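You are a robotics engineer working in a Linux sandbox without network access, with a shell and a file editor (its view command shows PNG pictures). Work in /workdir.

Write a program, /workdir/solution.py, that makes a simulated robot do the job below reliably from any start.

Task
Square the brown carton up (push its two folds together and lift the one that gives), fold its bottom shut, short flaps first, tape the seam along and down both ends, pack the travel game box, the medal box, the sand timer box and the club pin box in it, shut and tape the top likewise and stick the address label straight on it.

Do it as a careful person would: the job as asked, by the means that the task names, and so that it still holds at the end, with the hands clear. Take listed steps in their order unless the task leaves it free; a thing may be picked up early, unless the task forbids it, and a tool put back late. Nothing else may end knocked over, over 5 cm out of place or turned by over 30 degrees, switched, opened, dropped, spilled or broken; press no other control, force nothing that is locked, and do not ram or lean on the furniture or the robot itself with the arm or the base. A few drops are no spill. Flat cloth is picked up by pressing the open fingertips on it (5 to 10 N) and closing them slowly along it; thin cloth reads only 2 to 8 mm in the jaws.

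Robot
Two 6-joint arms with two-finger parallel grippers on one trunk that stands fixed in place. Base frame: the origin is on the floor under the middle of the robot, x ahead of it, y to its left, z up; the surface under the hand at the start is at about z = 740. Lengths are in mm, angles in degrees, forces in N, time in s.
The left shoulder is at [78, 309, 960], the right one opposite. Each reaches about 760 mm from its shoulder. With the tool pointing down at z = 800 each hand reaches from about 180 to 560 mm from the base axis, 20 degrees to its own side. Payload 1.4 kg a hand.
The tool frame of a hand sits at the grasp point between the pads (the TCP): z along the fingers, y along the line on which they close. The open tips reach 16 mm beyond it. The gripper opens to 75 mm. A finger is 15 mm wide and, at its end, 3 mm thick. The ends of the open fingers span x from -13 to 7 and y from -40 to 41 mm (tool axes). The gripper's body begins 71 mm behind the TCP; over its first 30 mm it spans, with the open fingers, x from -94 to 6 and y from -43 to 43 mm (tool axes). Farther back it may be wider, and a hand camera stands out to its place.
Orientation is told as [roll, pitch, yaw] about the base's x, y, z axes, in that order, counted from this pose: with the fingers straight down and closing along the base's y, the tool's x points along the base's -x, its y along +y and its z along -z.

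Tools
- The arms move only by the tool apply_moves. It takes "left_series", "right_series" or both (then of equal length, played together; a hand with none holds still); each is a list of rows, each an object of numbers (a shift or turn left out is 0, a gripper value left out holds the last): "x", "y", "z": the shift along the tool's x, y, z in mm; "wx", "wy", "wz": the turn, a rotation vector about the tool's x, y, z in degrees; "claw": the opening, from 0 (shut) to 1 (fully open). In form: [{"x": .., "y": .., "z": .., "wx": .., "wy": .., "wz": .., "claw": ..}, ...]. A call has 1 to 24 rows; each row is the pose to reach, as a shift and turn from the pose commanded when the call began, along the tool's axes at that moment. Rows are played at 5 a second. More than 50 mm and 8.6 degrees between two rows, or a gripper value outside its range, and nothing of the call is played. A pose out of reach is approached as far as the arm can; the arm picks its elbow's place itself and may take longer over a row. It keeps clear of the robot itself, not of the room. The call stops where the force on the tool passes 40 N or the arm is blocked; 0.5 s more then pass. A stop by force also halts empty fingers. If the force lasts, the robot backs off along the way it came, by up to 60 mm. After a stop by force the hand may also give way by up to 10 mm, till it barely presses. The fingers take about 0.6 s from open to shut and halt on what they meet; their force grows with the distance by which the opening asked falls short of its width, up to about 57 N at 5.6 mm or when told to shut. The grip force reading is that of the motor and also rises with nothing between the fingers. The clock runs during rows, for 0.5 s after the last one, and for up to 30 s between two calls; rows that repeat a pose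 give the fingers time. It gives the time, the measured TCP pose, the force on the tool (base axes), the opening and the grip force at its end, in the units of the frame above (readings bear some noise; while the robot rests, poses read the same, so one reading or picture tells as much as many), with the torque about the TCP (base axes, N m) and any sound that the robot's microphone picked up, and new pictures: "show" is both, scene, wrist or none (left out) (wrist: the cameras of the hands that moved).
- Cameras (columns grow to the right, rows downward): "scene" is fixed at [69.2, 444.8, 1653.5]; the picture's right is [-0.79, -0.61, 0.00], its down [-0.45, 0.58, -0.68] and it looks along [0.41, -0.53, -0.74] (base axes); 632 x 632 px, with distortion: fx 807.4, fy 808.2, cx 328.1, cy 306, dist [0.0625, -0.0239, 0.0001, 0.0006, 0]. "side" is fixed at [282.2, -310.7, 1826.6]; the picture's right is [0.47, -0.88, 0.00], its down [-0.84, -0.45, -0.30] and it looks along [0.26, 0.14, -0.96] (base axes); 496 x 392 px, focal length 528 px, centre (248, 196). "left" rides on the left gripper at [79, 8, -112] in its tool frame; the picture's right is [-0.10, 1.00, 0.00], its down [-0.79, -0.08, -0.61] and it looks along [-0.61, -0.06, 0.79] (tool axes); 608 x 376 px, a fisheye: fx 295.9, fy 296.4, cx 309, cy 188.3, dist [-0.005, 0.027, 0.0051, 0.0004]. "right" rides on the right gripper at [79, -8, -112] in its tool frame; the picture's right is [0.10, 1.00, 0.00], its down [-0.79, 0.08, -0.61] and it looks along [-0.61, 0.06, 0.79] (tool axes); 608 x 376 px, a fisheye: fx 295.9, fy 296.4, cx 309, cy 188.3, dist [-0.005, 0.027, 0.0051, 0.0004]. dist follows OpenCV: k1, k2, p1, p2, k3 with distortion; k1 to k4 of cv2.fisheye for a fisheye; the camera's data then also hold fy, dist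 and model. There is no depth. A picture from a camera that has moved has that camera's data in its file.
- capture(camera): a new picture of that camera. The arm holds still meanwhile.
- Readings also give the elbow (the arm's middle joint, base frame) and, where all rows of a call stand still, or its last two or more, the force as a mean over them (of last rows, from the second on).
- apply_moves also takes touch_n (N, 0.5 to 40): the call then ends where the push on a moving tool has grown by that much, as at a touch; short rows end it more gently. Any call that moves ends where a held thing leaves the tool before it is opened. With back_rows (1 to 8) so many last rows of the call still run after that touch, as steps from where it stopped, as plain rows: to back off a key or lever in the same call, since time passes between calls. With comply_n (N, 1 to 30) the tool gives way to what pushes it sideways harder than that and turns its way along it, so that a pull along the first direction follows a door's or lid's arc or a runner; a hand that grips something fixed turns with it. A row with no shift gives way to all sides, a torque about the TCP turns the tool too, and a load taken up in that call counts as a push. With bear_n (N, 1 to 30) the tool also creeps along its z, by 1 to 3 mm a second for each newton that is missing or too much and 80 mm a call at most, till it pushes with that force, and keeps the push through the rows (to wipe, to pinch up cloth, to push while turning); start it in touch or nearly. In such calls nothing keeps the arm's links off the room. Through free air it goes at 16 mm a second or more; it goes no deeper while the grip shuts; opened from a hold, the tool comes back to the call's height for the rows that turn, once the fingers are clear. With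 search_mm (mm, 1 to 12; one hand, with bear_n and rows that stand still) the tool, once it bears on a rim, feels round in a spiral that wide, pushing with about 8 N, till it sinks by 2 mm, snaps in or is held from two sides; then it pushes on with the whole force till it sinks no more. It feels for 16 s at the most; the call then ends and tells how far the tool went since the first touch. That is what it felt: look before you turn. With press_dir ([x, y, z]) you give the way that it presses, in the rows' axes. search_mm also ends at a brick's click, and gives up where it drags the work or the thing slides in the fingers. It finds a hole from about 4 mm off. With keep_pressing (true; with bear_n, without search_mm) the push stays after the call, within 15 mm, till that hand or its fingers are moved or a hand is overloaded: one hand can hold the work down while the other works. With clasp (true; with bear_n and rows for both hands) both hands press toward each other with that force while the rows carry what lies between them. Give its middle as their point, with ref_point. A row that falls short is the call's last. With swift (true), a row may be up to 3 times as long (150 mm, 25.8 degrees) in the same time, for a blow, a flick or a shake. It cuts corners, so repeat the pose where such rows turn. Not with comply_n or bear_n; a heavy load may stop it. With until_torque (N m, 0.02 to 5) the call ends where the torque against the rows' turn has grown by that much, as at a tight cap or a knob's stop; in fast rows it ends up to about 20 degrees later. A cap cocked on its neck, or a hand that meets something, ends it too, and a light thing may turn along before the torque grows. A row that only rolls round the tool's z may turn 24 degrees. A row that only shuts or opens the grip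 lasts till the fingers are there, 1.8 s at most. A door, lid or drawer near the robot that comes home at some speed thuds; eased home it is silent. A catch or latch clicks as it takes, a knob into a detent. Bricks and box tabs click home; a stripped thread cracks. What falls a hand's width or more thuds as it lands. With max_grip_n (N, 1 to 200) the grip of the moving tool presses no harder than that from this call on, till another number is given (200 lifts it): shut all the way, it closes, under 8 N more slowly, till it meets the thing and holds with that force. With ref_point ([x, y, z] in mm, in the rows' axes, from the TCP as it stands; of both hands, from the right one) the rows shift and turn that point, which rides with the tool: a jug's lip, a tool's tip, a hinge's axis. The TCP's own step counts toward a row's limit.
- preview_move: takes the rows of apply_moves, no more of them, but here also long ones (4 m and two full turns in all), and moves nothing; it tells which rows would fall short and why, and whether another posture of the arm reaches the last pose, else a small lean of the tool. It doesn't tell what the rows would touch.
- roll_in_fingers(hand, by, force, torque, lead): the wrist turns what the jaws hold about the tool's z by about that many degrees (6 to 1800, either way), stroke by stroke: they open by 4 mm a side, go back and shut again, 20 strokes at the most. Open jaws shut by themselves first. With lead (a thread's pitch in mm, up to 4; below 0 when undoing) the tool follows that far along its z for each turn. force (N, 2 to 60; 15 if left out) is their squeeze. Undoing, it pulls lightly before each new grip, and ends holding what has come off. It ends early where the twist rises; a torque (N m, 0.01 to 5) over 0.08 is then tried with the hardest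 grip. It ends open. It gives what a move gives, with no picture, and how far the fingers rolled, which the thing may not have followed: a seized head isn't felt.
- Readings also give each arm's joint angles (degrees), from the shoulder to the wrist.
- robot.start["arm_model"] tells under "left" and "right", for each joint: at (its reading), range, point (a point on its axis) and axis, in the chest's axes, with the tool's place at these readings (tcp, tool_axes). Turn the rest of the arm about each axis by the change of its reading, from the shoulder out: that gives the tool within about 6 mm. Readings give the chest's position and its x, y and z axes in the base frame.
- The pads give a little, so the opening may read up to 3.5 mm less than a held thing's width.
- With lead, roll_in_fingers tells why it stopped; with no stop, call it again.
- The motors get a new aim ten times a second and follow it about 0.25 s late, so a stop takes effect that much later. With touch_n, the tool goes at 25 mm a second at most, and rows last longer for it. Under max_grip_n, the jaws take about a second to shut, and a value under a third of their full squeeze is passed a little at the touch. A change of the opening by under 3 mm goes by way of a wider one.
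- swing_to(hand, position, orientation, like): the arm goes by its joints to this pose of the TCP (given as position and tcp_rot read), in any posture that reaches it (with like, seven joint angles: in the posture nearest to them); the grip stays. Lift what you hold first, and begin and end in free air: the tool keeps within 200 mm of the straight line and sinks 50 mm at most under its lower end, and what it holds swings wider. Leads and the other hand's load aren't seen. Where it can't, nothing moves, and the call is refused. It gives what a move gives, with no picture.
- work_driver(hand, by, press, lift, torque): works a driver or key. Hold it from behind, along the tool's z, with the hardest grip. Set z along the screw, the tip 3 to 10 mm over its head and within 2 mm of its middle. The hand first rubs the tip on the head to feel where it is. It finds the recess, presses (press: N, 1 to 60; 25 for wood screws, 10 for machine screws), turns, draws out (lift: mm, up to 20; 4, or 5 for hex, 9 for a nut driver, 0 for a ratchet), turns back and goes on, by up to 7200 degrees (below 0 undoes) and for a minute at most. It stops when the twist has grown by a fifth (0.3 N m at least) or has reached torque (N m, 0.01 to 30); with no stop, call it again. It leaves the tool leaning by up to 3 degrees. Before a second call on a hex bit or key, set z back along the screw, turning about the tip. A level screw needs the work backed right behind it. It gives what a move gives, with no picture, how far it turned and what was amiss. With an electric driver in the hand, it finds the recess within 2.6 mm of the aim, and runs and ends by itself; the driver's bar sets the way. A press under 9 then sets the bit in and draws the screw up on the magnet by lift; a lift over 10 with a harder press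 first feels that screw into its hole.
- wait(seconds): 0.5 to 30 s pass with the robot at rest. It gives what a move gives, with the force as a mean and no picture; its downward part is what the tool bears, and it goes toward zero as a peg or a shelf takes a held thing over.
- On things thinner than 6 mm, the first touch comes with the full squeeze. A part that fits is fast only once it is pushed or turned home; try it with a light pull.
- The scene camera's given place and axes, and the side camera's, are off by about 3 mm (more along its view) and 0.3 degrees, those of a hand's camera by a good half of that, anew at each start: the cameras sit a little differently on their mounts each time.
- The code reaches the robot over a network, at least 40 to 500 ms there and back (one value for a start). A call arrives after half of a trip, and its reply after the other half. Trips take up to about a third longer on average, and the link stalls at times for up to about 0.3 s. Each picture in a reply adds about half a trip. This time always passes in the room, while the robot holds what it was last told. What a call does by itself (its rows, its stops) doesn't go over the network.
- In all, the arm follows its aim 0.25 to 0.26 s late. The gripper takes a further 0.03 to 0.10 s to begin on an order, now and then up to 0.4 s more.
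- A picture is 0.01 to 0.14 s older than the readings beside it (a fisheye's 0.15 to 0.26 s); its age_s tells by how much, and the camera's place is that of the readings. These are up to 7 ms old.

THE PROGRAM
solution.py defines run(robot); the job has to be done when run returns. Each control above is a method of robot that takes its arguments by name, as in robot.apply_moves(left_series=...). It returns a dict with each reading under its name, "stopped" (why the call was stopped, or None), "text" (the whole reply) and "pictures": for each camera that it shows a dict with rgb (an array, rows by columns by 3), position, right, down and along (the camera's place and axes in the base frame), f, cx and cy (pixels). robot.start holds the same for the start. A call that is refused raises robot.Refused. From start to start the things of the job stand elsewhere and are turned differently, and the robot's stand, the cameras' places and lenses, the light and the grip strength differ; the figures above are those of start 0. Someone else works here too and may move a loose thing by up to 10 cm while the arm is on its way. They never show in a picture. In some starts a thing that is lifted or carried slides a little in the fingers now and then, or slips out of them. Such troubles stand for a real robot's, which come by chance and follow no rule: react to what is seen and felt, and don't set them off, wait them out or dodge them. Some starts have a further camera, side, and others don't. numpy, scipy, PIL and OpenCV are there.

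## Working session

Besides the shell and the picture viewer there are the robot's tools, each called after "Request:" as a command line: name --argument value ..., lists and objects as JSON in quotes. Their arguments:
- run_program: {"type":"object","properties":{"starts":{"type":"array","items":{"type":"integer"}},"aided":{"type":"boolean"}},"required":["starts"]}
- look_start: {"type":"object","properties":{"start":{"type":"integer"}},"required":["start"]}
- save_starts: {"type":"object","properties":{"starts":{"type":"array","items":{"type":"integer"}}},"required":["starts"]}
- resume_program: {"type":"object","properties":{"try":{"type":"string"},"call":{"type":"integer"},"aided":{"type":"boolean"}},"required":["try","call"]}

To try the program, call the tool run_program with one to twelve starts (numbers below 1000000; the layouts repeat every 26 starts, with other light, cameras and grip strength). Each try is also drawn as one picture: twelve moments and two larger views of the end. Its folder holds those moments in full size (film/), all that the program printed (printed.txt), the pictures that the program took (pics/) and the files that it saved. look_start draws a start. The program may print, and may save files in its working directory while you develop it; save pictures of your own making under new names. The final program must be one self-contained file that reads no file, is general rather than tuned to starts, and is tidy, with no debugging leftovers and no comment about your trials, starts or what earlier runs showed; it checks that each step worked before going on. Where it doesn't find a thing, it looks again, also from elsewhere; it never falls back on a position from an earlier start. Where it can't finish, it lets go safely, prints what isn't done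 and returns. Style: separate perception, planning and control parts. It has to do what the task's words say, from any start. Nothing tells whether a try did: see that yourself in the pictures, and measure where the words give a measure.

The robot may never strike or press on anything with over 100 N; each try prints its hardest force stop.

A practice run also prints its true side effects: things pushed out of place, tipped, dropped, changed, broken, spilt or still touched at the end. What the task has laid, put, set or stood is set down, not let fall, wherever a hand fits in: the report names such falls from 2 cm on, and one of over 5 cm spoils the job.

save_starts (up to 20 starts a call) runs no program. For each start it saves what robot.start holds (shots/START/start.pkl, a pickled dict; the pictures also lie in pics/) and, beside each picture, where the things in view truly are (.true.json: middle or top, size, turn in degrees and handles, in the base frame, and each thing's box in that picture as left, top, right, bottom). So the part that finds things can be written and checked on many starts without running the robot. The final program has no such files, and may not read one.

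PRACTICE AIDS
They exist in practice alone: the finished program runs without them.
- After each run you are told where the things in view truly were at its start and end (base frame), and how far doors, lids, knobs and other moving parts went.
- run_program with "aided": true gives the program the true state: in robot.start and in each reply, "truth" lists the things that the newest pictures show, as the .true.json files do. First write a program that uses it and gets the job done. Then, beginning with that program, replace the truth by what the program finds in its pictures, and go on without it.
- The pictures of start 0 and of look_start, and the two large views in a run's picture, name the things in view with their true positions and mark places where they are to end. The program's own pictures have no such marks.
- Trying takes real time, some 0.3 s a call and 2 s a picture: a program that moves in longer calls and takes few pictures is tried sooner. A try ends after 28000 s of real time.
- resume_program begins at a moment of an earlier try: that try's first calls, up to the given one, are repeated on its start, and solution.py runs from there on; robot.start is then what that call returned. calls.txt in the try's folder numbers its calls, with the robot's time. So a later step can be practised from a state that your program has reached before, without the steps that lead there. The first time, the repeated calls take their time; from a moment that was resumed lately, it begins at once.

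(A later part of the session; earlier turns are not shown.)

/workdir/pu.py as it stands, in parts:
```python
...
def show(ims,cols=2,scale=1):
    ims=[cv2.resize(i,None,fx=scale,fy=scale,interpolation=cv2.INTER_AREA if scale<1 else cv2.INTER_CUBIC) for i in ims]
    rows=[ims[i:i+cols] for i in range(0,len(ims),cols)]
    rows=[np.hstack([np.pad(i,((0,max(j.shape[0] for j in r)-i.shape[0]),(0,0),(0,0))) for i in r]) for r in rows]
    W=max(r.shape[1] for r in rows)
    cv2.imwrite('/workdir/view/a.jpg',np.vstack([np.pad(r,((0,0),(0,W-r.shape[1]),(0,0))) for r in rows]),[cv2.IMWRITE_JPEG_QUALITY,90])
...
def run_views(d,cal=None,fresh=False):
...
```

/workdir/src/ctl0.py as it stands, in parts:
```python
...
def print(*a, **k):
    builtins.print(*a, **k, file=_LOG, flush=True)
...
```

```bash
cd /workdir; cat p/m_control.py; grep -n "def roller_aim" -A32 p/e_strokes.py; grep -n "^class Holding" -A50 p/e_strokes.py
```

```text
# =============================================================================
# CONTROL
# =============================================================================
STIFFNESS = np.radians(vec(80, 80, 80, 10, 10, 10) * 1000)      # N mm for each degree that a joint gives
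FRICTION_LAG = vec(0.11, 0.36, 0.26, 0.28, 0.2, 0.18)           # degrees by which a joint stays behind
NOTHING = np.zeros((0, 4))

Load = namedtuple("Load", "balls weight centre", defaults=[NOTHING, 0.0, np.zeros(3)])     # in the tool frame


class Stopped(Trouble):
    """The robot ended a move early."""


class Arms:
    """Moves the soft arms. Aims are true poses; commands allow for joint errors, friction, load and wanted force."""

    def __init__(self, robot, calibration):
        self.robot, self.calibration = robot, calibration
        self.reading, self.sounds = robot.start, ""
        self.load = {hand: Load() for hand in HANDS}
        self.command, self.aim, self.lead, self.bias = {}, {}, {}, {}
        self.adrift = set()                                     # hands whose commanded pose is only roughly known
        self.mounts = {view.camera: view.mount for view in self.views(robot.start["pictures"])}
        for hand in HANDS:
            self.restart(hand)

    def measured(self, hand):
        roll_pitch_yaw = Rotation.from_euler("xyz", self.reading[hand + "_tcp_rot"], degrees=True)
        return pose(self.reading[hand + "_position"], roll_pitch_yaw.as_matrix() @ FINGERS_DOWN)

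    def restart(self, hand):
        """Take the measured pose as the commanded one, as the robot does after a stop."""
        self.command[hand], self.aim[hand] = self.measured(hand), Aim(self.tool(hand))
        self.lead[hand], self.bias[hand] = np.zeros(6), np.zeros(3)

    def anchor(self, hand):
        """With the hand at rest in free air, tell its commanded pose from its readings, if that is in doubt."""
        if hand in self.adrift:
            load, q = self.load[hand], self.readings(hand)
            sag = Posture(hand, q).levers(load.centre)[:, 2] * load.weight / STIFFNESS
            self.command[hand] = self.measured(hand) @ inv(Posture(hand, q).tool) @ Posture(hand, q + sag + self.lead[hand]).tool
            self.aim[hand], self.bias[hand] = Aim(self.tool(hand)), np.zeros(3)

    def let_up(self):
        """Stop pressing: aim both hands at where they are."""
        for hand in HANDS:
            self.aim[hand], self.bias[hand] = Aim(self.tool(hand)), np.zeros(3)
        self.play({hand: [self.aim[hand]] * 2 for hand in HANDS})

    def readings(self, hand):
        return np.delete(self.reading[hand + "_joint angles"], 2)

    def joints(self, hand):
        return self.readings(hand) + self.calibration.joints(hand, self.readings(hand))

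    def tool(self, hand):
        return Posture(hand, self.joints(hand)).tool

    def opening(self, hand):
        return max(0.0, self.reading[hand + "_width"])

    def shape(self, hand, opening=None):
        return np.vstack([hand_balls(hand, self.opening(hand) if opening is None else opening), self.load[hand].balls])

    def balls(self, hand):
        return whole_arm(hand, self.joints(hand), self.shape(hand))

    def point(self, hand):
        """Where the working point of a hand is."""
        return apply(self.tool(hand), self.aim[hand].point)

    def miss(self, hand):
        """From the working point to where it should be."""
        return apply(self.aim[hand].T, self.aim[hand].point) - self.point(hand)

    def push(self, hand):
        """The force that a hand puts on the world at its working point, from how far its joints have given."""
        posture, load = Posture(hand, self.joints(hand)), self.load[hand]
        torque = (joint_angles(hand, self.command[hand]) - self.lead[hand] - self.readings(hand)) * STIFFNESS
        torque = np.nan_to_num(torque) - posture.levers(load.centre)[:, 2] * load.weight
        trust = 1 / (FRICTION_LAG * STIFFNESS)
        return np.linalg.lstsq(posture.levers(self.aim[hand].point) * trust[:, None], torque * trust, rcond=None)[0]

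    def commands(self, hand, aims):
        """The poses to command for a series of aims."""
        load = self.load[hand]
        q = joint_angles(hand, np.array([shifted(aim.T, self.bias[hand]) for aim in aims]))
        if np.any(joint_margin(q) < -4):
            raise Trouble(f"a pose is out of the {hand} arm's reach")
        before = joint_angles(hand, self.aim[hand].T)
        result = []
        for aim, angles in zip(aims, q):
            posture = Posture(hand, angles)
            torque = posture.levers(aim.point) @ aim.force + posture.levers(load.centre)[:, 2] * load.weight
            moved = np.nan_to_num(joint_angles(hand, aim.T) - before)
            self.lead[hand] = np.clip(self.lead[hand] + 0.7 * moved, -FRICTION_LAG, FRICTION_LAG)
            before = before + moved
            result.append(angles - self.calibration.joints(hand, angles) + torque / STIFFNESS + self.lead[hand])
        return list(Posture(hand, np.clip(result, JOINT_LOW + 1, JOINT_HIGH - 1)).tool)

    def play(self, paths, openings=None, **options):
        """Play one series of aims for each hand, together, one aim a row."""
        count = max(len(path) for path in paths.values())
        wanted = {hand: [self.command[hand]] + self.commands(hand, path + path[-1:] * (count - len(path)))
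                  for hand, path in paths.items()}
        rows = {hand: [] for hand in paths}
        for i in range(count):
            parts = max(math.ceil(max(distance(*w[i:i + 2]) / 49, angle_between(*w[i:i + 2]) / 8.4, 1)) for w in wanted.values())
            for hand, w in wanted.items():
                rows[hand] += [blend(w[i], w[i + 1], (k + 1) / parts) for k in range(parts)]
        for first in range(0, len(next(iter(rows.values()))), 24):
            self.send({hand: series[first:first + 24] for hand, series in rows.items()}, openings or {}, options)
        self.aim.update({hand: path[-1] for hand, path in paths.items()})

    def send(self, poses, openings, options):
        arguments = {}
        for hand, series in poses.items():
            steps = inv(self.command[hand]) @ np.array(series)
            claw = {"claw": float(np.clip(openings[hand] / FULL_OPENING, 0, 1))} if hand in openings else {}
            arguments[hand + "_series"] = [dict(zip(("x", "y", "z", "wx", "wy", "wz"), row), **claw)
                                           for row in np.hstack([steps[:, :3, 3], rotation_vector(steps)]).tolist()]
        try:
            self.take(self.robot.apply_moves(**arguments, **options))
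        except self.robot.Refused as refusal:
            raise Trouble(f"a move was refused: {refusal}") from refusal
        self.command.update({hand: series[-1] for hand, series in poses.items()})
        stopped, text = self.reading["stopped"], self.reading["text"]
        if stopped or "out of reach" in text:
            hands = [hand for hand in HANDS if stopped or f"{hand} hand out of reach" in text] or poses
            self.adrift.update(hands)
            shortfalls = re.findall(r"short by ([\d.]+) mm and ([\d.]+) degrees", text)
            if stopped or any(float(mm) + 3 * float(degrees) > 25 for mm, degrees in shortfalls):
                for hand in hands:
                    self.restart(hand)
                raise Stopped(stopped or "a row was out of reach")

    def take(self, reply):
        self.reading = reply
        self.sounds += " ".join(line for line in reply["text"].splitlines() if "heard" in line)

    def move(self, goals, step=40.0, spin=7.5, rest=0, openings=None, **options):
        """Move hands in straight lines through their aims, by at most step mm and spin degrees a row."""
        goals = {hand: aims if isinstance(aims, list) else [aims] for hand, aims in goals.items()}
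        paths = {hand: [self.aim[hand]] for hand in goals}
        for k in range(max(len(aims) for aims in goals.values())):
            legs = {hand: (paths[hand][-1], aims[min(k, len(aims) - 1)]) for hand, aims in goals.items()}
            count = max(math.ceil(max(distance(a.T, b.T) / step, angle_between(a.T, b.T) / spin,
                                      norm(a.force - b.force) * 3 / step, 1)) for a, b in legs.values())
            for hand, (a, b) in legs.items():
                paths[hand] += [a.toward(b, (i + 1) / count) for i in range(count)]
        rows = {hand: path[1:] + path[-1:] * rest for hand, path in paths.items()}
        for tries_left in range(5, -1, -1):
            try:
                return self.play(rows, openings, **options)
            except Stopped as stop:                             # a flap that gets away from the fingers is no loss
                if "held thing" not in str(stop) or any(self.load[hand].weight for hand in HANDS) or not tries_left:
                    raise
                with contextlib.suppress(Stopped):              # the fingers go on best while the hands are still
                    self.send({hand: [self.command[hand]] * 2 for hand in goals}, openings or {}, options)
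                rows = {hand: path[-1:] * 2 for hand, path in paths.items()}

    def servo(self, goals, step=8.0, gain=0.7, firm=True, **options):
        """Move, then add part of each hand's miss to its later commands; unless firm, not along its force."""
        self.move(goals, step, **options)
        misses = {hand: self.miss(hand) for hand in goals}
        for hand, miss in misses.items():
            along = 0 * X if firm else unit(self.aim[hand].force)
            self.bias[hand] = np.clip(self.bias[hand] + gain * (miss - along * (miss @ along)), -25, 25)
        return misses

    def settle(self, goals, step=20.0, within=1.5, **options):
        """Move in free air until the hands are truly at their aims."""
        for _ in range(4):
            if max(norm(miss) for miss in self.servo(goals, step, **options).values()) < within:
                return
            goals = {hand: self.aim[hand] for hand in goals}

    def travel(self, hand, aim, boxes, opening=None):
        """Take a hand to an aim by any free way. The fingers go to the opening at the start."""
        if opening is not None and self.load[hand].weight:
            raise Trouble(f"the {hand} hand is not empty")
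        self.anchor(hand)
        goal = joint_angles(hand, aim.T)
        if joint_margin(goal) < 0:
            raise Trouble(f"a place is out of the {hand} arm's reach")
        shape = self.shape(hand) if opening is None else np.vstack([self.shape(hand), hand_balls(hand, opening)])
        corners = route(hand, self.joints(hand), goal, shape, boxes, self.balls(OTHER[hand]))
        path = []
        for a, b in zip(corners, corners[1:]):
            T = Posture(hand, np.linspace(a, b, 21)).tool
            count = math.ceil(20 * max((distance(T[:-1], T[1:]) / 44).max(), (angle_between(T[:-1], T[1:]) / 7.6).max(), 0.05))
            path += [Aim(T, point=aim.point) for T in Posture(hand, np.linspace(a, b, count + 1)[1:]).tool]
        self.bias[hand] = np.zeros(3)
        self.play({hand: path + path[-1:]}, None if opening is None else {hand: opening})
        if hand in self.adrift:
            self.anchor(hand)
            self.adrift.remove(hand)
            self.move({hand: path[-1]}, rest=1)

    def feel(self, hands, height):
        """Learn from hands whose working points rest on a surface at this height."""
        for hand in hands:
            self.calibration.touched(hand, self.readings(hand), self.aim[hand].point, height)

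    def grip(self, hand, opening, force=200):
        self.play({hand: [self.aim[hand]] * 3}, {hand: opening}, max_grip_n=force)

    def wait(self, seconds):
        for part in np.diff(np.append(np.arange(0, seconds, 30), seconds)):
            self.take(self.robot.wait(seconds=float(part)))

    def look(self, *cameras, bare=False):
        """New views from those of the cameras that are there, once the hands are at rest."""
        for _ in range(3):
            views = self.views({camera: self.robot.capture(camera=camera)["pictures"][camera]
                                for camera in cameras if camera in self.mounts}, bare)
            if all(distance(view.mount, self.mounts[view.camera]) < 3.5 for view in views):
                break
            self.wait(2)
        return views

    def views(self, pictures, bare=False):
        """Pictures with the latest readings; unless bare, what the hands hold is masked."""
        joints = {hand: self.readings(hand) for hand in HANDS}
        shapes = {hand: (self.opening(hand), NOTHING if bare else self.load[hand].balls) for hand in HANDS}
        return [View(camera, picture, joints, shapes, self.calibration) for camera, picture in pictures.items()]


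373:def roller_aim(carton, grasp, along, up, lean, force=(0.0, 0.0)):
374-    """The aim that puts the roller of the held gun over the seam. Along and force are counted toward the left.
375-
376-    With no lean the gun hangs straight down; with a lean its handle is ahead of the roller.
377-    """
378-    way = -carton.T[:3, 0]
379-    x, y = -mix(Z, way, lean), mix(-way, Z, lean)
380-    R = np.column_stack([x, y, np.cross(x, y)]) @ grasp[:3, :3]
381-    return reach(lid_point(carton, -along, 0, up), R, apply(inv(grasp), Gun.ROLLER), force[0] * way + force[1] * Z)
382-
383-
339:class Holding:
340-    """The left hand keeps the lid down and the carton in its place for taping."""
341-
342-    OPENING, FORCE = 60.0, 10.3
343-
344-    def __init__(self, carton, boxes):
345-        tilt, flip = grid(range(30, 66, 5), (-1, 1))
346-        R = axes(mix(-Z, carton.T[:3, 0], tilt), y=np.multiply.outer(flip, carton.T[:3, 1]))
347-        stages = [(self.across(carton, up, R=R), boxes + carton.folded(WALLS, 90).boxes()) for up in (0, 70)]
348-        self.R = R[choose("left", stages, np.abs(tilt - 47) / 2, self.OPENING).index]
349-
350-    def across(self, carton, up=0.0, force=0.0, R=None):
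351-        """A fingertip on each long flap, near the end at which the tape arrives last."""
352-        return touch(lid_point(carton, -75, 0, up), self.R if R is None else R, -Z, force)
353-
354-    def plan_aside(self, carton, boxes, gun_arm):
355-        R = ORIENTATIONS[(slant(ORIENTATIONS, -Z) > 25) & (slant(ORIENTATIONS, -Z) < 81)]
356-        index, *spots = grid(range(len(R)), (-50, -20, 10), (56,))
357-        R = R[index.astype(int)]
358-        stages = [(self.aside(carton, up, style=(R, *spots)), boxes + carton.folded(WALLS, 90).boxes()) for up in (0, 25)]
359-        q = joint_angles("left", stages[0][0].T)
360-        crowding, usable = np.zeros(len(q)), joint_margin(q) > MARGIN_NEEDED          # the robot keeps its arms well apart
361-        crowding[usable] = np.maximum(0, 70 - room_to_balls(Posture("left", q[usable]).balls(), gun_arm[::3]))
362-        cost = slant(R, -Z) / 10 + np.abs(spots[0] + 20) / 10 + crowding
363-        i = choose("left", stages, cost, other_arm=[gun_arm], needed=3).index
364-        #D log("   aside", R[i][:, 2], spots[0][i], round(crowding[i]), LAST[-1])
365-        self.style = R[i], *[spot[i] for spot in spots]
366-
367-    def aside(self, carton, up=0.0, force=0.0, style=None):
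368-        """The shut fingertips on the far flap, beside the tape's way."""
369-        R, along, across = style or self.style
370-        return touch(lid_point(carton, along, across, up), R, -Z, force)
371-
372-
373-def roller_aim(carton, grasp, along, up, lean, force=(0.0, 0.0)):
374-    """The aim that puts the roller of the held gun over the seam. Along and force are counted toward the left.
375-
376-    With no lean the gun hangs straight down; with a lean its handle is ahead of the roller.
377-    """
378-    way = -carton.T[:3, 0]
379-    x, y = -mix(Z, way, lean), mix(-way, Z, lean)
380-    R = np.column_stack([x, y, np.cross(x, y)]) @ grasp[:3, :3]
381-    return reach(lid_point(carton, -along, 0, up), R, apply(inv(grasp), Gun.ROLLER), force[0] * way + force[1] * Z)
382-
383-
```

```bash
cd /workdir; for s in 108 111 115 116; do echo "--- $s"; grep -E "tape \((126|132|12[0-9]|13[0-9])" runs/063_start$s/log.txt | cut -c1-200; done
```

```text
--- 108
[444]    tape (132, -15, 52) [0.7 1.1 2. ] [-0.2  0.4  0.9] [ 0.5 -2.6  6. ]
[445]    tape (126, -15, 52, (-4.9, 0)) [ -7.2  15.1 -10. ] [-2.5 -3.7  0.3] [-0.  -2.5  6.5]
[446]    tape (126, -30, 52, (-4.9, -1)) [-7.4 14.3  0.4] [-2.1 -2.8  0.9] [-0.  -2.5  6.5]
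[447]    tape (126, -45, 52, (-4.9, -1)) [-8.4 12.9  3.5] [-1.3 -2.6  1. ] [-0.  -2.5  6.5]
[448]    tape (126, -62, 52, (-4.9, -1)) [-8.9 12.7  4.2] [-0.7 -2.7  0.6] [-0.  -2.5  6.5]
[449]    tape (126.0, -62, 45, (-4.9, 0)) [-9.  13.2  0.6] [ 2.3 -2.5  0.6] [-0.  -2.5  6.5]
[450]    tape (126.0, -62, 40, (-4.9, 0)) [-12.2  11.4   0.3] [-0.2 -2.8  1.8] [-0.  -2.5  6.5]
[451]    tape (126.7, -62, 35, (-4.9, 0)) [-14.4  12.2  -2.7] [ 0.5 -2.9  0.7] [-0.6 -2.1  6.2]
[1007]    tape (132, -15, 52) [0.5 1.3 2.9] [-0.5  0.2  0.7] [ 2.6 -0.8  9. ]
[1008]    tape (126, -15, 52, (-4.9, 0)) [-3.   7.2 -6.5] [ 1.5 -3.1  0.7] [ 2.6 -0.8  9. ]
[1009]    tape (126, -30, 52, (-4.9, -1)) [-0.9  8.7  3.3] [ 4.2 -3.1 -1.1] [ 2.3 -0.6  8.8]
[1010]    tape (126, -45, 52, (-4.9, -1)) [-4.4  5.3  2.6] [ 2.6 -3.1 -0.3] [ 2.3 -0.6  8.8]
[1011]    tape (126, -62, 52, (-4.9, -1)) [-5.3  5.   3.1] [ 0.7 -3.2  0.4] [ 2.3 -0.6  8.8]
[1012]    tape (126.0, -62, 45, (-4.9, 0)) [-5.2  5.4  1.1] [ 1.4 -3.5  0.8] [ 2.3 -0.6  8.8]
[1013]    tape (126.0, -62, 40, (-4.9, 0)) [-5.8  5.3 -0.8] [ 2.  -3.5  0.4] [ 2.3 -0.6  8.8]
--- 111
[366]    tape (132, -15, 52) [0.7 2.2 0.7] [-0.2  0.4  0.8] [-1.5 -3.8  4.3]
[367]    tape (126, -15, 52, (-4.9, 0)) [ -7.8  21.8 -10. ] [-3.1 -2.4  2.3] [-1.8 -3.6  4.1]
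[368]    tape (126, -30, 52, (-4.9, -1)) [-10.3  18.6  -3. ] [-1.1 -2.3  0.8] [-1.8 -3.6  4.1]
[369]    tape (126, -45, 52, (-4.9, -1)) [-11.3  16.3   3.9] [-1.1 -2.4  0.7] [-1.8 -3.6  4.1]
[370]    tape (126, -62, 52, (-4.9, -1)) [-11.8  15.1   3.5] [-0.3 -2.2  0.7] [-1.8 -3.6  4.1]
[371]    tape (126.0, -62, 45, (-4.9, 0)) [-13.1  16.3   3. ] [ 0.7 -2.3  1.1] [-1.7 -3.6  4.1]
[372]    tape (126.0, -62, 40, (-4.9, 0)) [-14.8  14.8   1.8] [ 0.4 -2.6  1. ] [-1.7 -3.6  4.1]
[373]    tape (126.7, -62, 35, (-4.9, 0)) [-17.6  12.1  -3.6] [ 1.8 -2.8 -1. ] [-1.7 -3.6  4.1]
[863]    tape (132, -15, 52) [-1.1  1.3  0.7] [-2.  -0.4  0.8] [-1.1 -3.5  5.5]
[864]    tape (126, -15, 52, (-4.9, 0)) [-4.8 15.6 -7.1] [ 0.1 -3.   1.1] [-1.  -3.5  5.5]
[865]    tape (126, -30, 52, (-4.9, -1)) [-6.2 12.4  1.1] [ 1.3 -3.1 -0.4] [-1.3 -3.2  5.3]
[866]    tape (126, -45, 52, (-4.9, -1)) [-7.7 10.2  2.1] [ 1.2 -3.2 -0.4] [-1.3 -3.2  5.3]
[867]    tape (126, -62, 52, (-4.9, -1)) [-7.9  9.9  3.3] [ 1.3 -3.3 -0.4] [-1.3 -3.2  5.3]
[868]    tape (126.0, -62, 45, (-4.9, 0)) [-9.3  9.2  0.9] [ 2.6 -3.2 -0.4] [-1.3 -3.2  5.3]
[869]    tape (126.0, -62, 40, (-4.9, 0)) [-9.9  8.7  0.2] [ 2.8 -3.2 -0.9] [-1.3 -3.2  5.3]
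--- 115
[381]    tape (132, -15, 52) [-2.   1.8  0.7] [ 1.3  0.3 -0.3] [0.1 0.5 2.7]
[382]    tape (126, -15, 52, (-4.9, 0)) [-5.2 23.  -6. ] [ 3.2 -1.9  0.4] [-0.1  0.8  2.5]
[383]    tape (126, -30, 52, (-4.9, -1)) [-9.3 19.8 -2.7] [ 4.9 -1.7 -1.1] [-0.1  0.8  2.5]
[384]    tape (126, -45, 52, (-4.9, -1)) [-11.   17.    2.4] [ 6.1 -1.8 -1.8] [-0.1  0.8  2.5]
[385]    tape (126, -62, 52, (-4.9, -1)) [-12.1  15.8   4.1] [ 6.2 -1.8 -1.7] [-0.1  0.8  2.5]
[386]    tape (126.0, -62, 45, (-4.9, 0)) [-17.7  12.6   1.2] [ 1.8 -2.1  0.3] [-0.1  0.8  2.5]
[387]    tape (126.0, -62, 40, (-4.9, 0)) [-17.2  14.3   1.6] [ 2.  -2.3 -0.3] [-0.1  0.8  2.5]
[388]    tape (126.7, -62, 35, (-4.9, 0)) [-19.4  12.4  -5.2] [ 4.8 -2.3 -3.9] [-0.1  0.8  2.5]
[389]    tape (128.45, -62, 30, (-4.9, 0)) [-22.2   5.5  -7.3] [ 5.1 -2.2 -5.2] [0.1 0.5 3.1]
[390]    tape (130.2, -62, 25, (-4.9, 0)) [-22.4   2.5 -11.1] [ 6.8 -1.6 -7.8] [0.1 0.5 3.1]
[391]    tape (131.95, -62, 20, (-4.9, 0)) [-27.2   4.3 -11.8] [ 4.  -1.9 -5.6] [0.1 0.5 3.1]
[392]    tape (133.7, -62, 15, (-4.9, 0)) [-26.7   2.1 -15.9] [ 5.3 -1.2 -7.7] [0.1 0.5 3.1]
[393]    tape (135.45, -62, 10, (-4.9, 0)) [-25.5   5.6 -21.1] [ 5.  -1.2 -7.6] [0.1 0.5 3.1]
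[487]    tape (132, -15, 52) [-2.5  0.7 -1.4] [ 2.2  0.3 -0.9] [-0.2  2.   3.7]
[488]    tape (126, -15, 52, (-4.9, 0)) [-3.1 22.6 -6.6] [ 6.8 -1.5 -0.4] [-0.2  2.   3.7]
[489]    tape (126, -30, 52, (-4.9, -1)) [-9.6 15.5 -1. ] [ 4.6 -2.2 -1.3] [-0.2  2.   3.7]
[490]    tape (126, -45, 52, (-4.9, -1)) [-10.3  14.5   3.3] [ 3.7 -2.1 -0.6] [-0.2  2.   3.7]
[491]    tape (126, -62, 52, (-4.9, -1)) [-11.1  13.7   3.2] [ 4.  -2.  -0.6] [-0.4  2.3  3.5]
[492]    tape (126.0, -62, 45, (-4.9, 0)) [-15.3  11.6   0.2] [ 3.3 -2.6 -1.1] [-0.2  2.   3.7]
[493]    tape (126.0, -62, 40, (-4.9, 0)) [-15.1  12.7   1. ] [ 2.6 -2.7 -1. ] [-0.4  2.3  3.5]
[1007]    tape (132, -15, 52) [-0.6  1.5 -0.2] [-2.3  0.7  2.3] [ 1.8 -1.6  6.5]
[1008]    tape (126, -15, 52, (-4.9, 0)) [-2.2  8.8 -2.5] [-0.1 -2.5  2.5] [ 1.8 -1.6  6.5]
[1009]    tape (126, -30, 52, (-4.9, -1)) [-4.3  5.   1.7] [-2.1 -2.7  2.6] [ 1.8 -1.6  6.5]
[1010]    tape (126, -45, 52, (-4.9, -1)) [-3.5  5.2  1.6] [-0.5 -2.6  2. ] [ 1.8 -1.6  6.5]
[1011]    tape (126, -62, 52, (-4.9, -1)) [-3.6  4.9  3.4] [-0.4 -2.8  1.8] [ 1.8 -1.6  6.5]
[1012]    tape (126.0, -62, 45, (-4.9, 0)) [-6.5  4.  -0.1] [-2.7 -3.1  4.3] [ 1.8 -1.6  6.5]
[1013]    tape (126.0, -62, 40, (-4.9, 0)) [-6.3  4.3 -2.1] [-2.8 -3.2  5. ] [ 1.8 -1.6  6.5]
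--- 116
[421]    tape (132, -15, 52) [ 0.4 -0.7  2. ] [0.8 0.1 0.3] [-0.9 -3.3  4.1]
[422]    tape (126, -15, 52, (-4.9, 0)) [-5.7 19.2 -9.3] [ 1.3 -3.   0.2] [-3.7 -2.6  4.1]
[423]    tape (126, -30, 52, (-4.9, -1)) [-7.4 16.3 -0.7] [ 2.9 -2.7 -0.8] [-3.6 -2.6  5.1]
[424]    tape (126, -45, 52, (-4.9, -1)) [-9.2 15.3  2.5] [ 2.6 -2.5 -0.5] [-3.9 -2.4  4.9]
[425]    tape (126, -62, 52, (-4.9, -1)) [-10.7  13.1   4.1] [ 1.4 -2.7 -0. ] [-3.9 -2.4  4.9]
[426]    tape (126.0, -62, 45, (-4.9, 0)) [-13.   13.5   0.9] [ 1.6 -3.1 -0.1] [-3.7 -2.3  4.7]
[427]    tape (126.0, -62, 40, (-4.9, 0)) [-13.8  12.6   0.5] [ 0.4 -2.9  1.1] [-3.7 -2.3  4.7]
[921]    tape (132, -15, 52) [-0.7 -0.4  0.5] [ 1.6 -0.1 -0.8] [-0.6 -3.   6.7]
[922]    tape (126, -15, 52, (-4.9, 0)) [-5.6 16.3 -8.8] [ 2.6 -3.2 -0.6] [-0.3 -2.9  6.5]
[923]    tape (126, -30, 52, (-4.9, -1)) [-6.6 14.   0.8] [ 3.7 -3.  -1.4] [-0.3 -2.9  6.5]
[924]    tape (126, -45, 52, (-4.9, -1)) [-8.7 11.8  2.4] [ 3.7 -3.4 -2. ] [-0.3 -2.9  6.5]
[925]    tape (126, -62, 52, (-4.9, -1)) [-7.6 12.7  3.3] [ 4.7 -2.8 -1.4] [-0.3 -2.9  6.5]
[926]    tape (126.0, -62, 45, (-4.9, 0)) [-10.   11.6   2.1] [ 5.7 -3.2 -2.5] [-0.3 -2.9  6.5]
[927]    tape (126.0, -62, 40, (-4.9, 0)) [-12.3   8.8  -1. ] [ 4.4 -3.3 -2.6] [-0.3 -2.9  6.5]
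```

```bash
cd /workdir; ls runs/063_start115 runs/063_start115/film; grep -n "def shows_tape" -A22 p/c_perception.py
```

```text
runs/063_start115:
calls.txt
film
film.png
log.txt
pics
printed.txt
solution.py
steps.pkl
views.pkl

runs/063_start115/film:
00_0s.png
01_449s.png
02_1022s.png
03_1129s.png
04_1290s.png
05_1423s.png
06_1536s.png
07_1663s.png
08_1775s.png
09_1812s.png
10_1866s.png
11_1925s.png
508:def shows_tape(carton, views):
509-    """Whether most of what shows of the seam has a deeper colour, on both sides, than the board farther out."""
510-    def depth(view, across):
511-        rows, columns, seen = view.lookup(view.project(lid_point(carton, along, side * across)))
512-        return np.where(seen, view.log[rows, columns, 0] - view.log[rows, columns, 2], np.nan)
513-
514-    along, side = grid(range(-90, 91, 20), (-1, 1))
515-    gain = np.fmax.reduce([depth(view, 12) - depth(view, 50) for view in views])
516-    return np.sum(gain > 0.28) > np.sum(gain <= 0.28)
517-
518-
519-def rescan(carton, loose, views, screens):
520-    """The carton with each of its loose angles, in turn, at another of its values if the views clearly show that."""
521-    for key, values in loose.items():
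522-        if key == "skew":
523-            options = [carton] + [carton.skewed(angle) for angle in values]
524-            merits = vec(*[scores(option, views, np.zeros((1, 3)), 3, screens)[0] for option in options])
525-        else:
526-            options = [carton] + [carton.bent({key: angle}) for angle in values]
527-            share, visible = np.array([support(option, views, screens) for option in options]).T
528-            merits = visible * (share - 0.7)
529-        carton = options[merits.argmax()] if merits.max() > merits[0] + 5 else carton
530-    return carton
```

```bash
cd /workdir; for s in 108 111 115 116; do echo "--- $s"; awk '/== [0-9]+ tape the/{p=1} /== [0-9]+ put the tape gun down/{p=0} p' runs/063_start$s/log.txt | grep -E "truth \[|aside|heard|hold|TROUBLE" | grep -v "seen" | cut -c1-150; done
```

```text
--- 108
[371]    truth []
[386]    truth []
[392]    truth [ 401.5 -222.5  866. ] -49.0 fbf52 ftf1 kbf52 kw93 lbf98 ltf0 lw87 rbf98 rw87
[400]    hold [-0.1 -1.7  1.6] [ 0.2  0.  -9.7]
[403]    truth [ 401.5 -222.5  866. ] -49.0 fbf90 ftf1 kbf90 ktf1 kw93 lbf98 ltf0 lw87 rbf98
[406]    truth []
[414]    aside [-0.  -0.8 -0.6] -20.0 0 ('left', 5, 17, 14)
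[422] TEXT ['heard: rip']
[423] TEXT ['heard: rip']
[427] TEXT ['heard: rip']
[428] TEXT ['heard: rip']
[429] TEXT ['heard: rip']
[430] TEXT ['heard: rip']
[431] TEXT ['heard: rip, rip']
[434] TEXT ['heard: rip']
[437] TEXT ['heard: rip']
[438] TEXT ['heard: rip']
[451] TEXT ['heard: snap']
[457]    truth [ 410.5 -230.   866. ] -46.0 fbf90 ftf1 kbf90 ktf1 kw93 lbf98 ltf0 lw87
[955]    truth [ 413.  -217.5  792. ] -49.0 fbf90 ftf52 kbf90 ktf52 kw92 lbf90 ltf92 lw88 rtf88
[964]    hold [ 0.5 -1.4  3.3] [  1.9  -2.4 -12.4]
[967]    truth [ 413.  -217.5  792. ] -49.0 fbf90 ftf90 kbf90 ktf90 kw92 lbf90 ltf92 lw88 rtf90
[971]    truth []
[978]    aside [-0.  -0.8 -0.6] -20.0 0 ('left', 5, 28, 14)
[984] TEXT ['heard: rip']
[985] TEXT ['heard: rip']
[986] TEXT ['heard: rip']
[990] TEXT ['heard: rip']
[991] TEXT ['heard: rip']
[992] TEXT ['heard: rip']
[993] TEXT ['heard: rip']
[994] TEXT ['heard: rip']
[997] TEXT ['heard: rip, rip']
[1000] TEXT ['heard: rip']
[1001] TEXT ['heard: rip']
[1008] TEXT ['heard: rip']
[1009] TEXT ['heard: rip']
[1010] TEXT ['heard: rip']
[1011] TEXT ['heard: snap, rip']
[1012] TEXT ['heard: rip']
[1013] TEXT ['heard: snap']
[1018]    truth [[470.0, -166.0, 792.0]] -49.0 fbf90 ftf90 ktf90 lbf90 ltf92 lw88 rtf90
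--- 111
[288]    truth []
[308]    truth []
[314]    truth [ 407.  -216.5  866. ] -48.0 fbf52 ftf1 kbf52 kw93 lbf98 ltf0 lw87 rbf98 rw87
[322]    hold [0.5 0.4 1.2] [ 0.  -0.3 -9.9]
[325]    truth [ 407.  -216.5  866. ] -48.0 fbf90 ftf1 kbf90 ktf0 kw93 lbf98 ltf0 lw87 rbf98
[329]    truth []
[338]    aside [-0.  -0.8 -0.6] -20.0 0 ('left', 5, 18, 14)
[344] TEXT ['heard: rip']
[345] TEXT ['heard: rip']
[349] TEXT ['heard: rip']
[350] TEXT ['heard: rip']
[351] TEXT ['heard: rip']
[352] TEXT ['heard: rip']
[353] TEXT ['heard: rip, rip']
[356] TEXT ['heard: rip']
[359] TEXT ['heard: rip']
[360] TEXT ['heard: rip']
[373] TEXT ['heard: snap']
[379]    truth [ 414.  -225.5  866. ] -45.0 fbf90 ftf1 kbf90 kw93 lbf98 lw87 rbf98 rw87
[810]    truth [ 408. -210.  792.] -47.0 ftf52 kbf90 ktf52 kw93 lbf90 ltf94 lw87 rtf97 rw87
[817]    hold [-2.2  1.8  2. ] [ -0.6   0.3 -10. ]
[820]    truth [ 408. -210.  792.] -47.0 fbf90 ftf89 kbf90 ktf90 kw93 lbf90 ltf94 lw87 rbf90 rtf97
[824]    truth []
[832]    aside [-0.  -0.8 -0.6] -20.0 0 ('left', 5, 42, 14)
[840] TEXT ['heard: rip']
[841] TEXT ['heard: rip']
[842] TEXT ['heard: rip']
[846] TEXT ['heard: rip']
[847] TEXT ['heard: rip']
[848] TEXT ['heard: rip']
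[849] TEXT ['heard: rip']
[850] TEXT ['heard: rip']
[853] TEXT ['heard: rip']
[856] TEXT ['heard: rip']
[857] TEXT ['heard: rip']
[864] TEXT ['heard: rip']
[865] TEXT ['heard: rip']
[867] TEXT ['heard: snap, rip']
[869] TEXT ['heard: snap']
[874]    truth [ 408.5 -210.   792. ] -47.0 fbf90 ftf90 kbf90 ktf90 kw93 lbf90 ltf94 lw87 rtf97
--- 115
[302]    truth []
[322]    truth []
[328]    truth [ 419.  -223.5  866. ] -47.0 fbf53 ftf1 kbf52 kw93 lbf98 ltf0 lw87 rbf98 rw87
[335]    hold [-1.3  0.  -0.1] [  1.5  -1.6 -12.1]
[338]    truth [ 419.  -223.5  866. ] -47.0 fbf90 ftf1 kbf90 ktf2 kw93 lbf98 ltf0 lw87 rbf98
[341]    truth []
[350]    aside [-0.  -0.8 -0.6] -20.0 0 ('left', 5, 16, 14)
[359] TEXT ['heard: rip']
[360] TEXT ['heard: rip']
[364] TEXT ['heard: rip']
[366] TEXT ['heard: rip']
[367] TEXT ['heard: rip']
[368] TEXT ['heard: rip']
[371] TEXT ['heard: rip']
[374] TEXT ['heard: rip']
[375] TEXT ['heard: rip']
[393] TROUBLE tape:2797 > lay_tape:2857 the tape does not cut
[397] TEXT ['heard: snap']
[413]    truth [ 434. -235.  866.] -42.0 fbf90 ftf0 kbf90 kw92 lbf98 ltf0 lw88 rbf98 rw88
[420]    truth [ 434. -235.  866.] -42.0 fbf90 kbf90 kw92 lbf98 ltf0 lw88 rbf98 rtf0 rw88
[428]    truth [ 417. -225.  866.] -48.0 fbf90 kbf90 kw92 lbf98 ltf0 lw88 rbf98 rtf0 rw88
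[434]    truth [ 417. -225.  866.] -48.0 fbf90 ftf0 kbf90 kw92 lbf98 ltf0 lw88 rbf98 rw88
[443]    hold [ 2.7 -1.3  1.8] [  3.   -2.8 -13. ]
[446]    truth [ 423.5 -237.5  866. ] -47.0 fbf90 ftf1 kbf90 ktf0 kw92 lbf98 ltf0 lw88 rbf98
[449]    truth []
[458]    aside [ 0.2 -0.7 -0.6] -20.0 0 ('left', 5, 29, 13)
[464] TEXT ['heard: rip']
[465] TEXT ['heard: rip']
[466] TEXT ['heard: rip']
[469] TEXT ['heard: rip']
[471] TEXT ['heard: rip']
[472] TEXT ['heard: rip']
[473] TEXT ['heard: rip']
[474] TEXT ['heard: rip']
[477] TEXT ['heard: rip']
[480] TEXT ['heard: rip']
[481] TEXT ['heard: rip']
[488] TEXT ['heard: rip']
[493] TEXT ['heard: snap']
[498]    truth [ 429.  -244.5  866. ] -45.0 fbf90 kbf90 ktf0 kw92 lbf98 ltf0 lw88 rbf97
[951]    truth [ 423.  -213.   792.5] -45.0 ftf52 kbf90 ktf52 kw92 lbf90 ltf96 lw88 rbf90 rtf88 rw88
[960]    hold [ 2.1 -3.9  3.1] [  2.6  -3.2 -13.7]
[963]    truth [ 423. -213.  792.] -45.0 ftf89 kbf90 ktf90 kw92 lbf90 ltf96 lw88 rbf90 rtf90 rw88
[967]    truth []
[976]    aside [-0.  -0.8 -0.6] -20.0 0 ('left', 5, 40, 14)
[983] TEXT ['heard: rip']
[984] TEXT ['heard: rip']
[985] TEXT ['heard: rip']
[989] TEXT ['heard: rip']
[990] TEXT ['heard: rip']
[991] TEXT ['heard: rip']
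[992] TEXT ['heard: rip']
[993] TEXT ['heard: rip']
[997] TEXT ['heard: rip']
[1000] TEXT ['heard: rip']
[1001] TEXT ['heard: rip']
[1008] TEXT ['heard: rip']
[1009] TEXT ['heard: rip']
[1010] TEXT ['heard: rip']
[1011] TEXT ['heard: snap, rip']
[1013] TEXT ['heard: snap']
[1018]    truth [ 423.5 -214.   792. ] -45.0 ftf90 kbf90 ktf90 kw92 lbf90 ltf96 lw88 rtf90 rw88
--- 116
[320]    truth [ 406.5 -219.5  866. ] -49.0 fbf52 ftf1 kbf51 kw93 lbf97 ltf0 lw87 rbf96 rw87
[329]    hold [-0.5 -0.7 -0.7] [-0.1 -0.  -9.6]
[332]    truth [ 406.5 -219.5  866. ] -49.0 fbf90 ftf1 kbf89 ktf1 kw93 lbf97 ltf0 lw87 rbf96
[335]    truth []
[338] TROUBLE tape:2795 > pick:2412 > settle:2179 > servo:2169 > move:2159 > play:2109 > commands:2094 a pose is out of the right arm's reach
[347]    truth [ 407.5 -219.   866. ] -51.0 fbf53 ftf1 kbf52 ktf1 kw93 lbf97 ltf0 lw87 rbf96 rtf0 rw87
[350]    truth []
[366]    truth []
[371]    truth [ 407.5 -219.   866. ] -51.0 fbf53 ftf1 kbf52 kw93 lbf97 ltf0 lw87 rbf96 rw87
[379]    hold [-0.2 -0.4  0.8] [-0.4  0.6 -9.2]
[382]    truth [ 407.5 -219.   866. ] -51.0 fbf90 ftf1 kbf90 ktf1 kw93 lbf97 ltf0 lw87 rbf96
[385]    truth []
[391]    aside [-0.  -0.8 -0.6] -20.0 0 ('left', 5, 16, 14)
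[398] TEXT ['heard: rip']
[399] TEXT ['heard: rip']
[400] TEXT ['heard: rip']
[404] TEXT ['heard: rip']
[405] TEXT ['heard: rip']
[406] TEXT ['heard: rip']
[407] TEXT ['heard: rip']
[408] TEXT ['heard: rip']
[411] TEXT ['heard: rip']
[414] TEXT ['heard: rip']
[415] TEXT ['heard: rip']
[422] TEXT ['heard: rip']
[427] TEXT ['heard: snap']
[433]    truth [ 414.5 -221.5  866. ] -47.0 fbf90 ftf1 kbf90 kw93 lbf97 ltf0 lw87 rbf96
[873]    truth [ 412.5 -215.5  792. ] -47.0 fbf90 ftf52 kbf90 ktf52 kw92 ltf93 lw88 rtf88 rw88
[881]    hold [ 0.2 -0.5  2.7] [-0.4  0.1 -9.4]
[884]    truth [ 412.5 -215.5  792. ] -48.0 fbf90 ftf90 kbf90 ktf90 kw92 ltf93 lw88 rbf90 rtf90
[887]    truth []
[893]    aside [-0.  -0.8 -0.6] -20.0 0 ('left', 5, 31, 14)
[898] TEXT ['heard: rip']
[899] TEXT ['heard: rip']
[900] TEXT ['heard: rip']
[904] TEXT ['heard: rip']
[905] TEXT ['heard: rip']
[906] TEXT ['heard: rip']
[907] TEXT ['heard: rip']
[908] TEXT ['heard: rip']
[911] TEXT ['heard: rip']
[914] TEXT ['heard: rip']
[915] TEXT ['heard: rip']
[923] TEXT ['heard: rip']
[926] TEXT ['heard: snap, rip']
[927] TEXT ['heard: snap']
[932]    truth [ 413.  -215.5  792. ] -47.0 fbf90 ftf90 kbf90 ktf90 kw92 ltf93 lw88 rtf90
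```

```bash
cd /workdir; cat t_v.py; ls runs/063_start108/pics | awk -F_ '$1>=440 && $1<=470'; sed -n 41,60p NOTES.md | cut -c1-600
```

```text
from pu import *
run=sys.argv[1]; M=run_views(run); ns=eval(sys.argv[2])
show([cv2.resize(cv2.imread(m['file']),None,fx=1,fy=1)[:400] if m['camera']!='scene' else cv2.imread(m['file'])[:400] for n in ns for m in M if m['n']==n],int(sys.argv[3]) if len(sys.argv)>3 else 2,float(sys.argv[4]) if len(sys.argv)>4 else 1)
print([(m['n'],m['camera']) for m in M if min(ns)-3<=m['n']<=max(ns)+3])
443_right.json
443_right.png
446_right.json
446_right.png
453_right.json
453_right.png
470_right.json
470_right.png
```

```bash
cd /workdir; for s in 108 111 116; do python3 - <<EOF
from pu import *
M=run_views('063_start$s')
lo={108:(453,475),111:(375,400),116:(428,455)}[$s]
print([(m['n'],m['camera']) for m in M if lo[0]<=m['n']<=lo[1]])
EOF
done; python3 t_v.py 063_start108 '[456,457,458,459]' 2 1
```

```text
[(456, 'scene'), (457, 'left'), (458, 'scene'), (459, 'left'), (463, 'right'), (475, 'scene')]
[(378, 'scene'), (379, 'left'), (380, 'scene'), (381, 'left'), (384, 'right'), (394, 'scene'), (395, 'left'), (396, 'right')]
[(432, 'scene'), (433, 'left'), (434, 'scene'), (435, 'left'), (438, 'right'), (449, 'scene'), (450, 'left'), (451, 'right')]
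[(456, 'scene'), (457, 'left'), (458, 'scene'), (459, 'left')]
```

View /workdir/view/a.jpg

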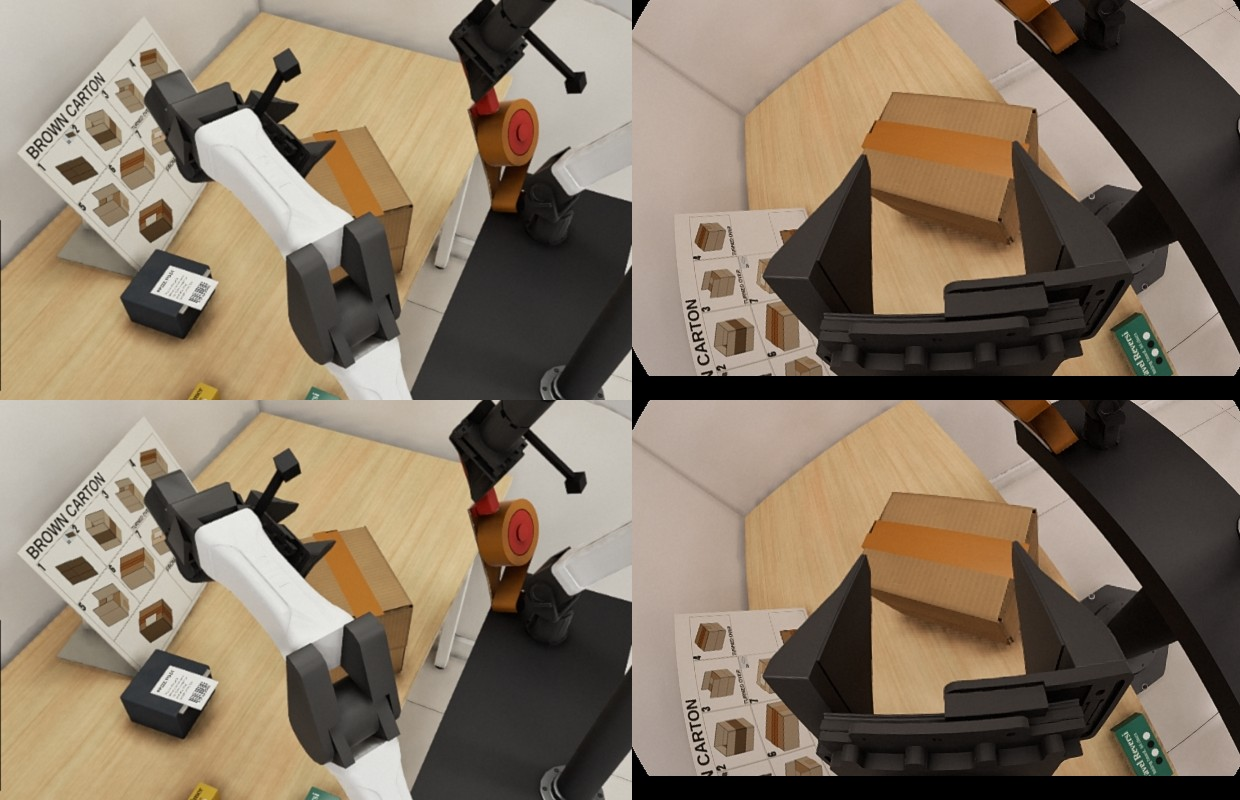

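```bash
cd /workdir; python3 - <<EOF
from pu import *
ims=[]
for s,n in ((108,475),(111,394),(116,449),(115,None)):
    M=run_views('063_start%d'%s)
    if n is None: n=[m['n'] for m in M if m['camera']=='scene' and m['n']>505][0]
    m=[m for m in M if m['n']==n][0]
    ims.append(cv2.resize(cv2.imread(m['file'])[60:400,200:540],None,fx=1.6,fy=1.6))
show(ims,2,1)
EOF
```

```text
Traceback (most recent call last):
  File "<stdin>", line 4, in <module>
  File "/workdir/pu.py", line 48, in run_views
    assert p.endswith(m['camera']+'.png'),(p,m['camera']); m['file']=p
           ~~~~~~~~~~^^^^^^^^^^^^^^^^^^^^
AssertionError: ('/workdir/runs/063_start115/pics/005_left.png', 'scene')
```

View /workdir/view/a.jpg

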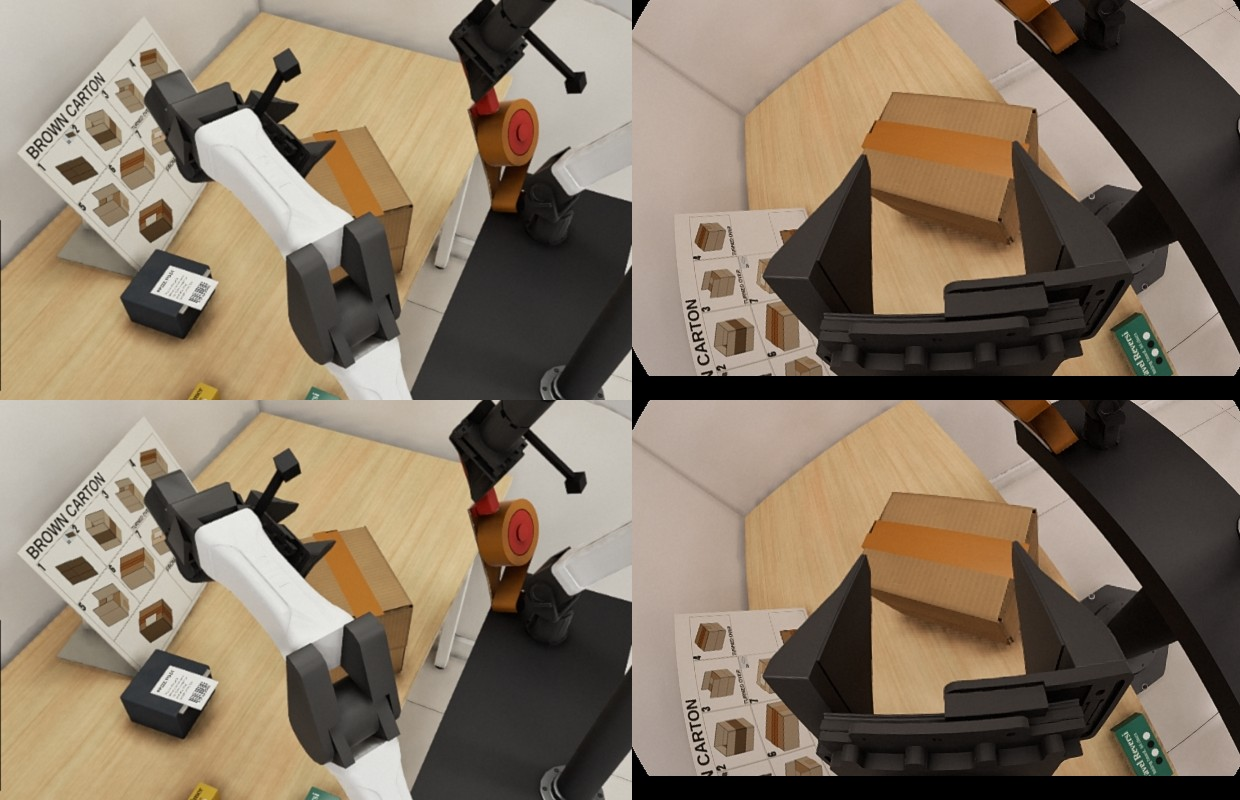

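```bash
cd /workdir; python3 - <<EOF
from pu import *
ims=[]
for s,n in ((108,475),(111,394),(116,449)):
    M=run_views('063_start%d'%s)
    m=[m for m in M if m['n']==n][0]
    ims.append(cv2.resize(cv2.imread(m['file'])[60:400,200:540],None,fx=1.6,fy=1.6))
ims.append(cv2.resize(cv2.imread('runs/063_start115/film/11_1925s.png'),(544,544)))
show(ims,2,1)
EOF
```

```text
(no output)
```

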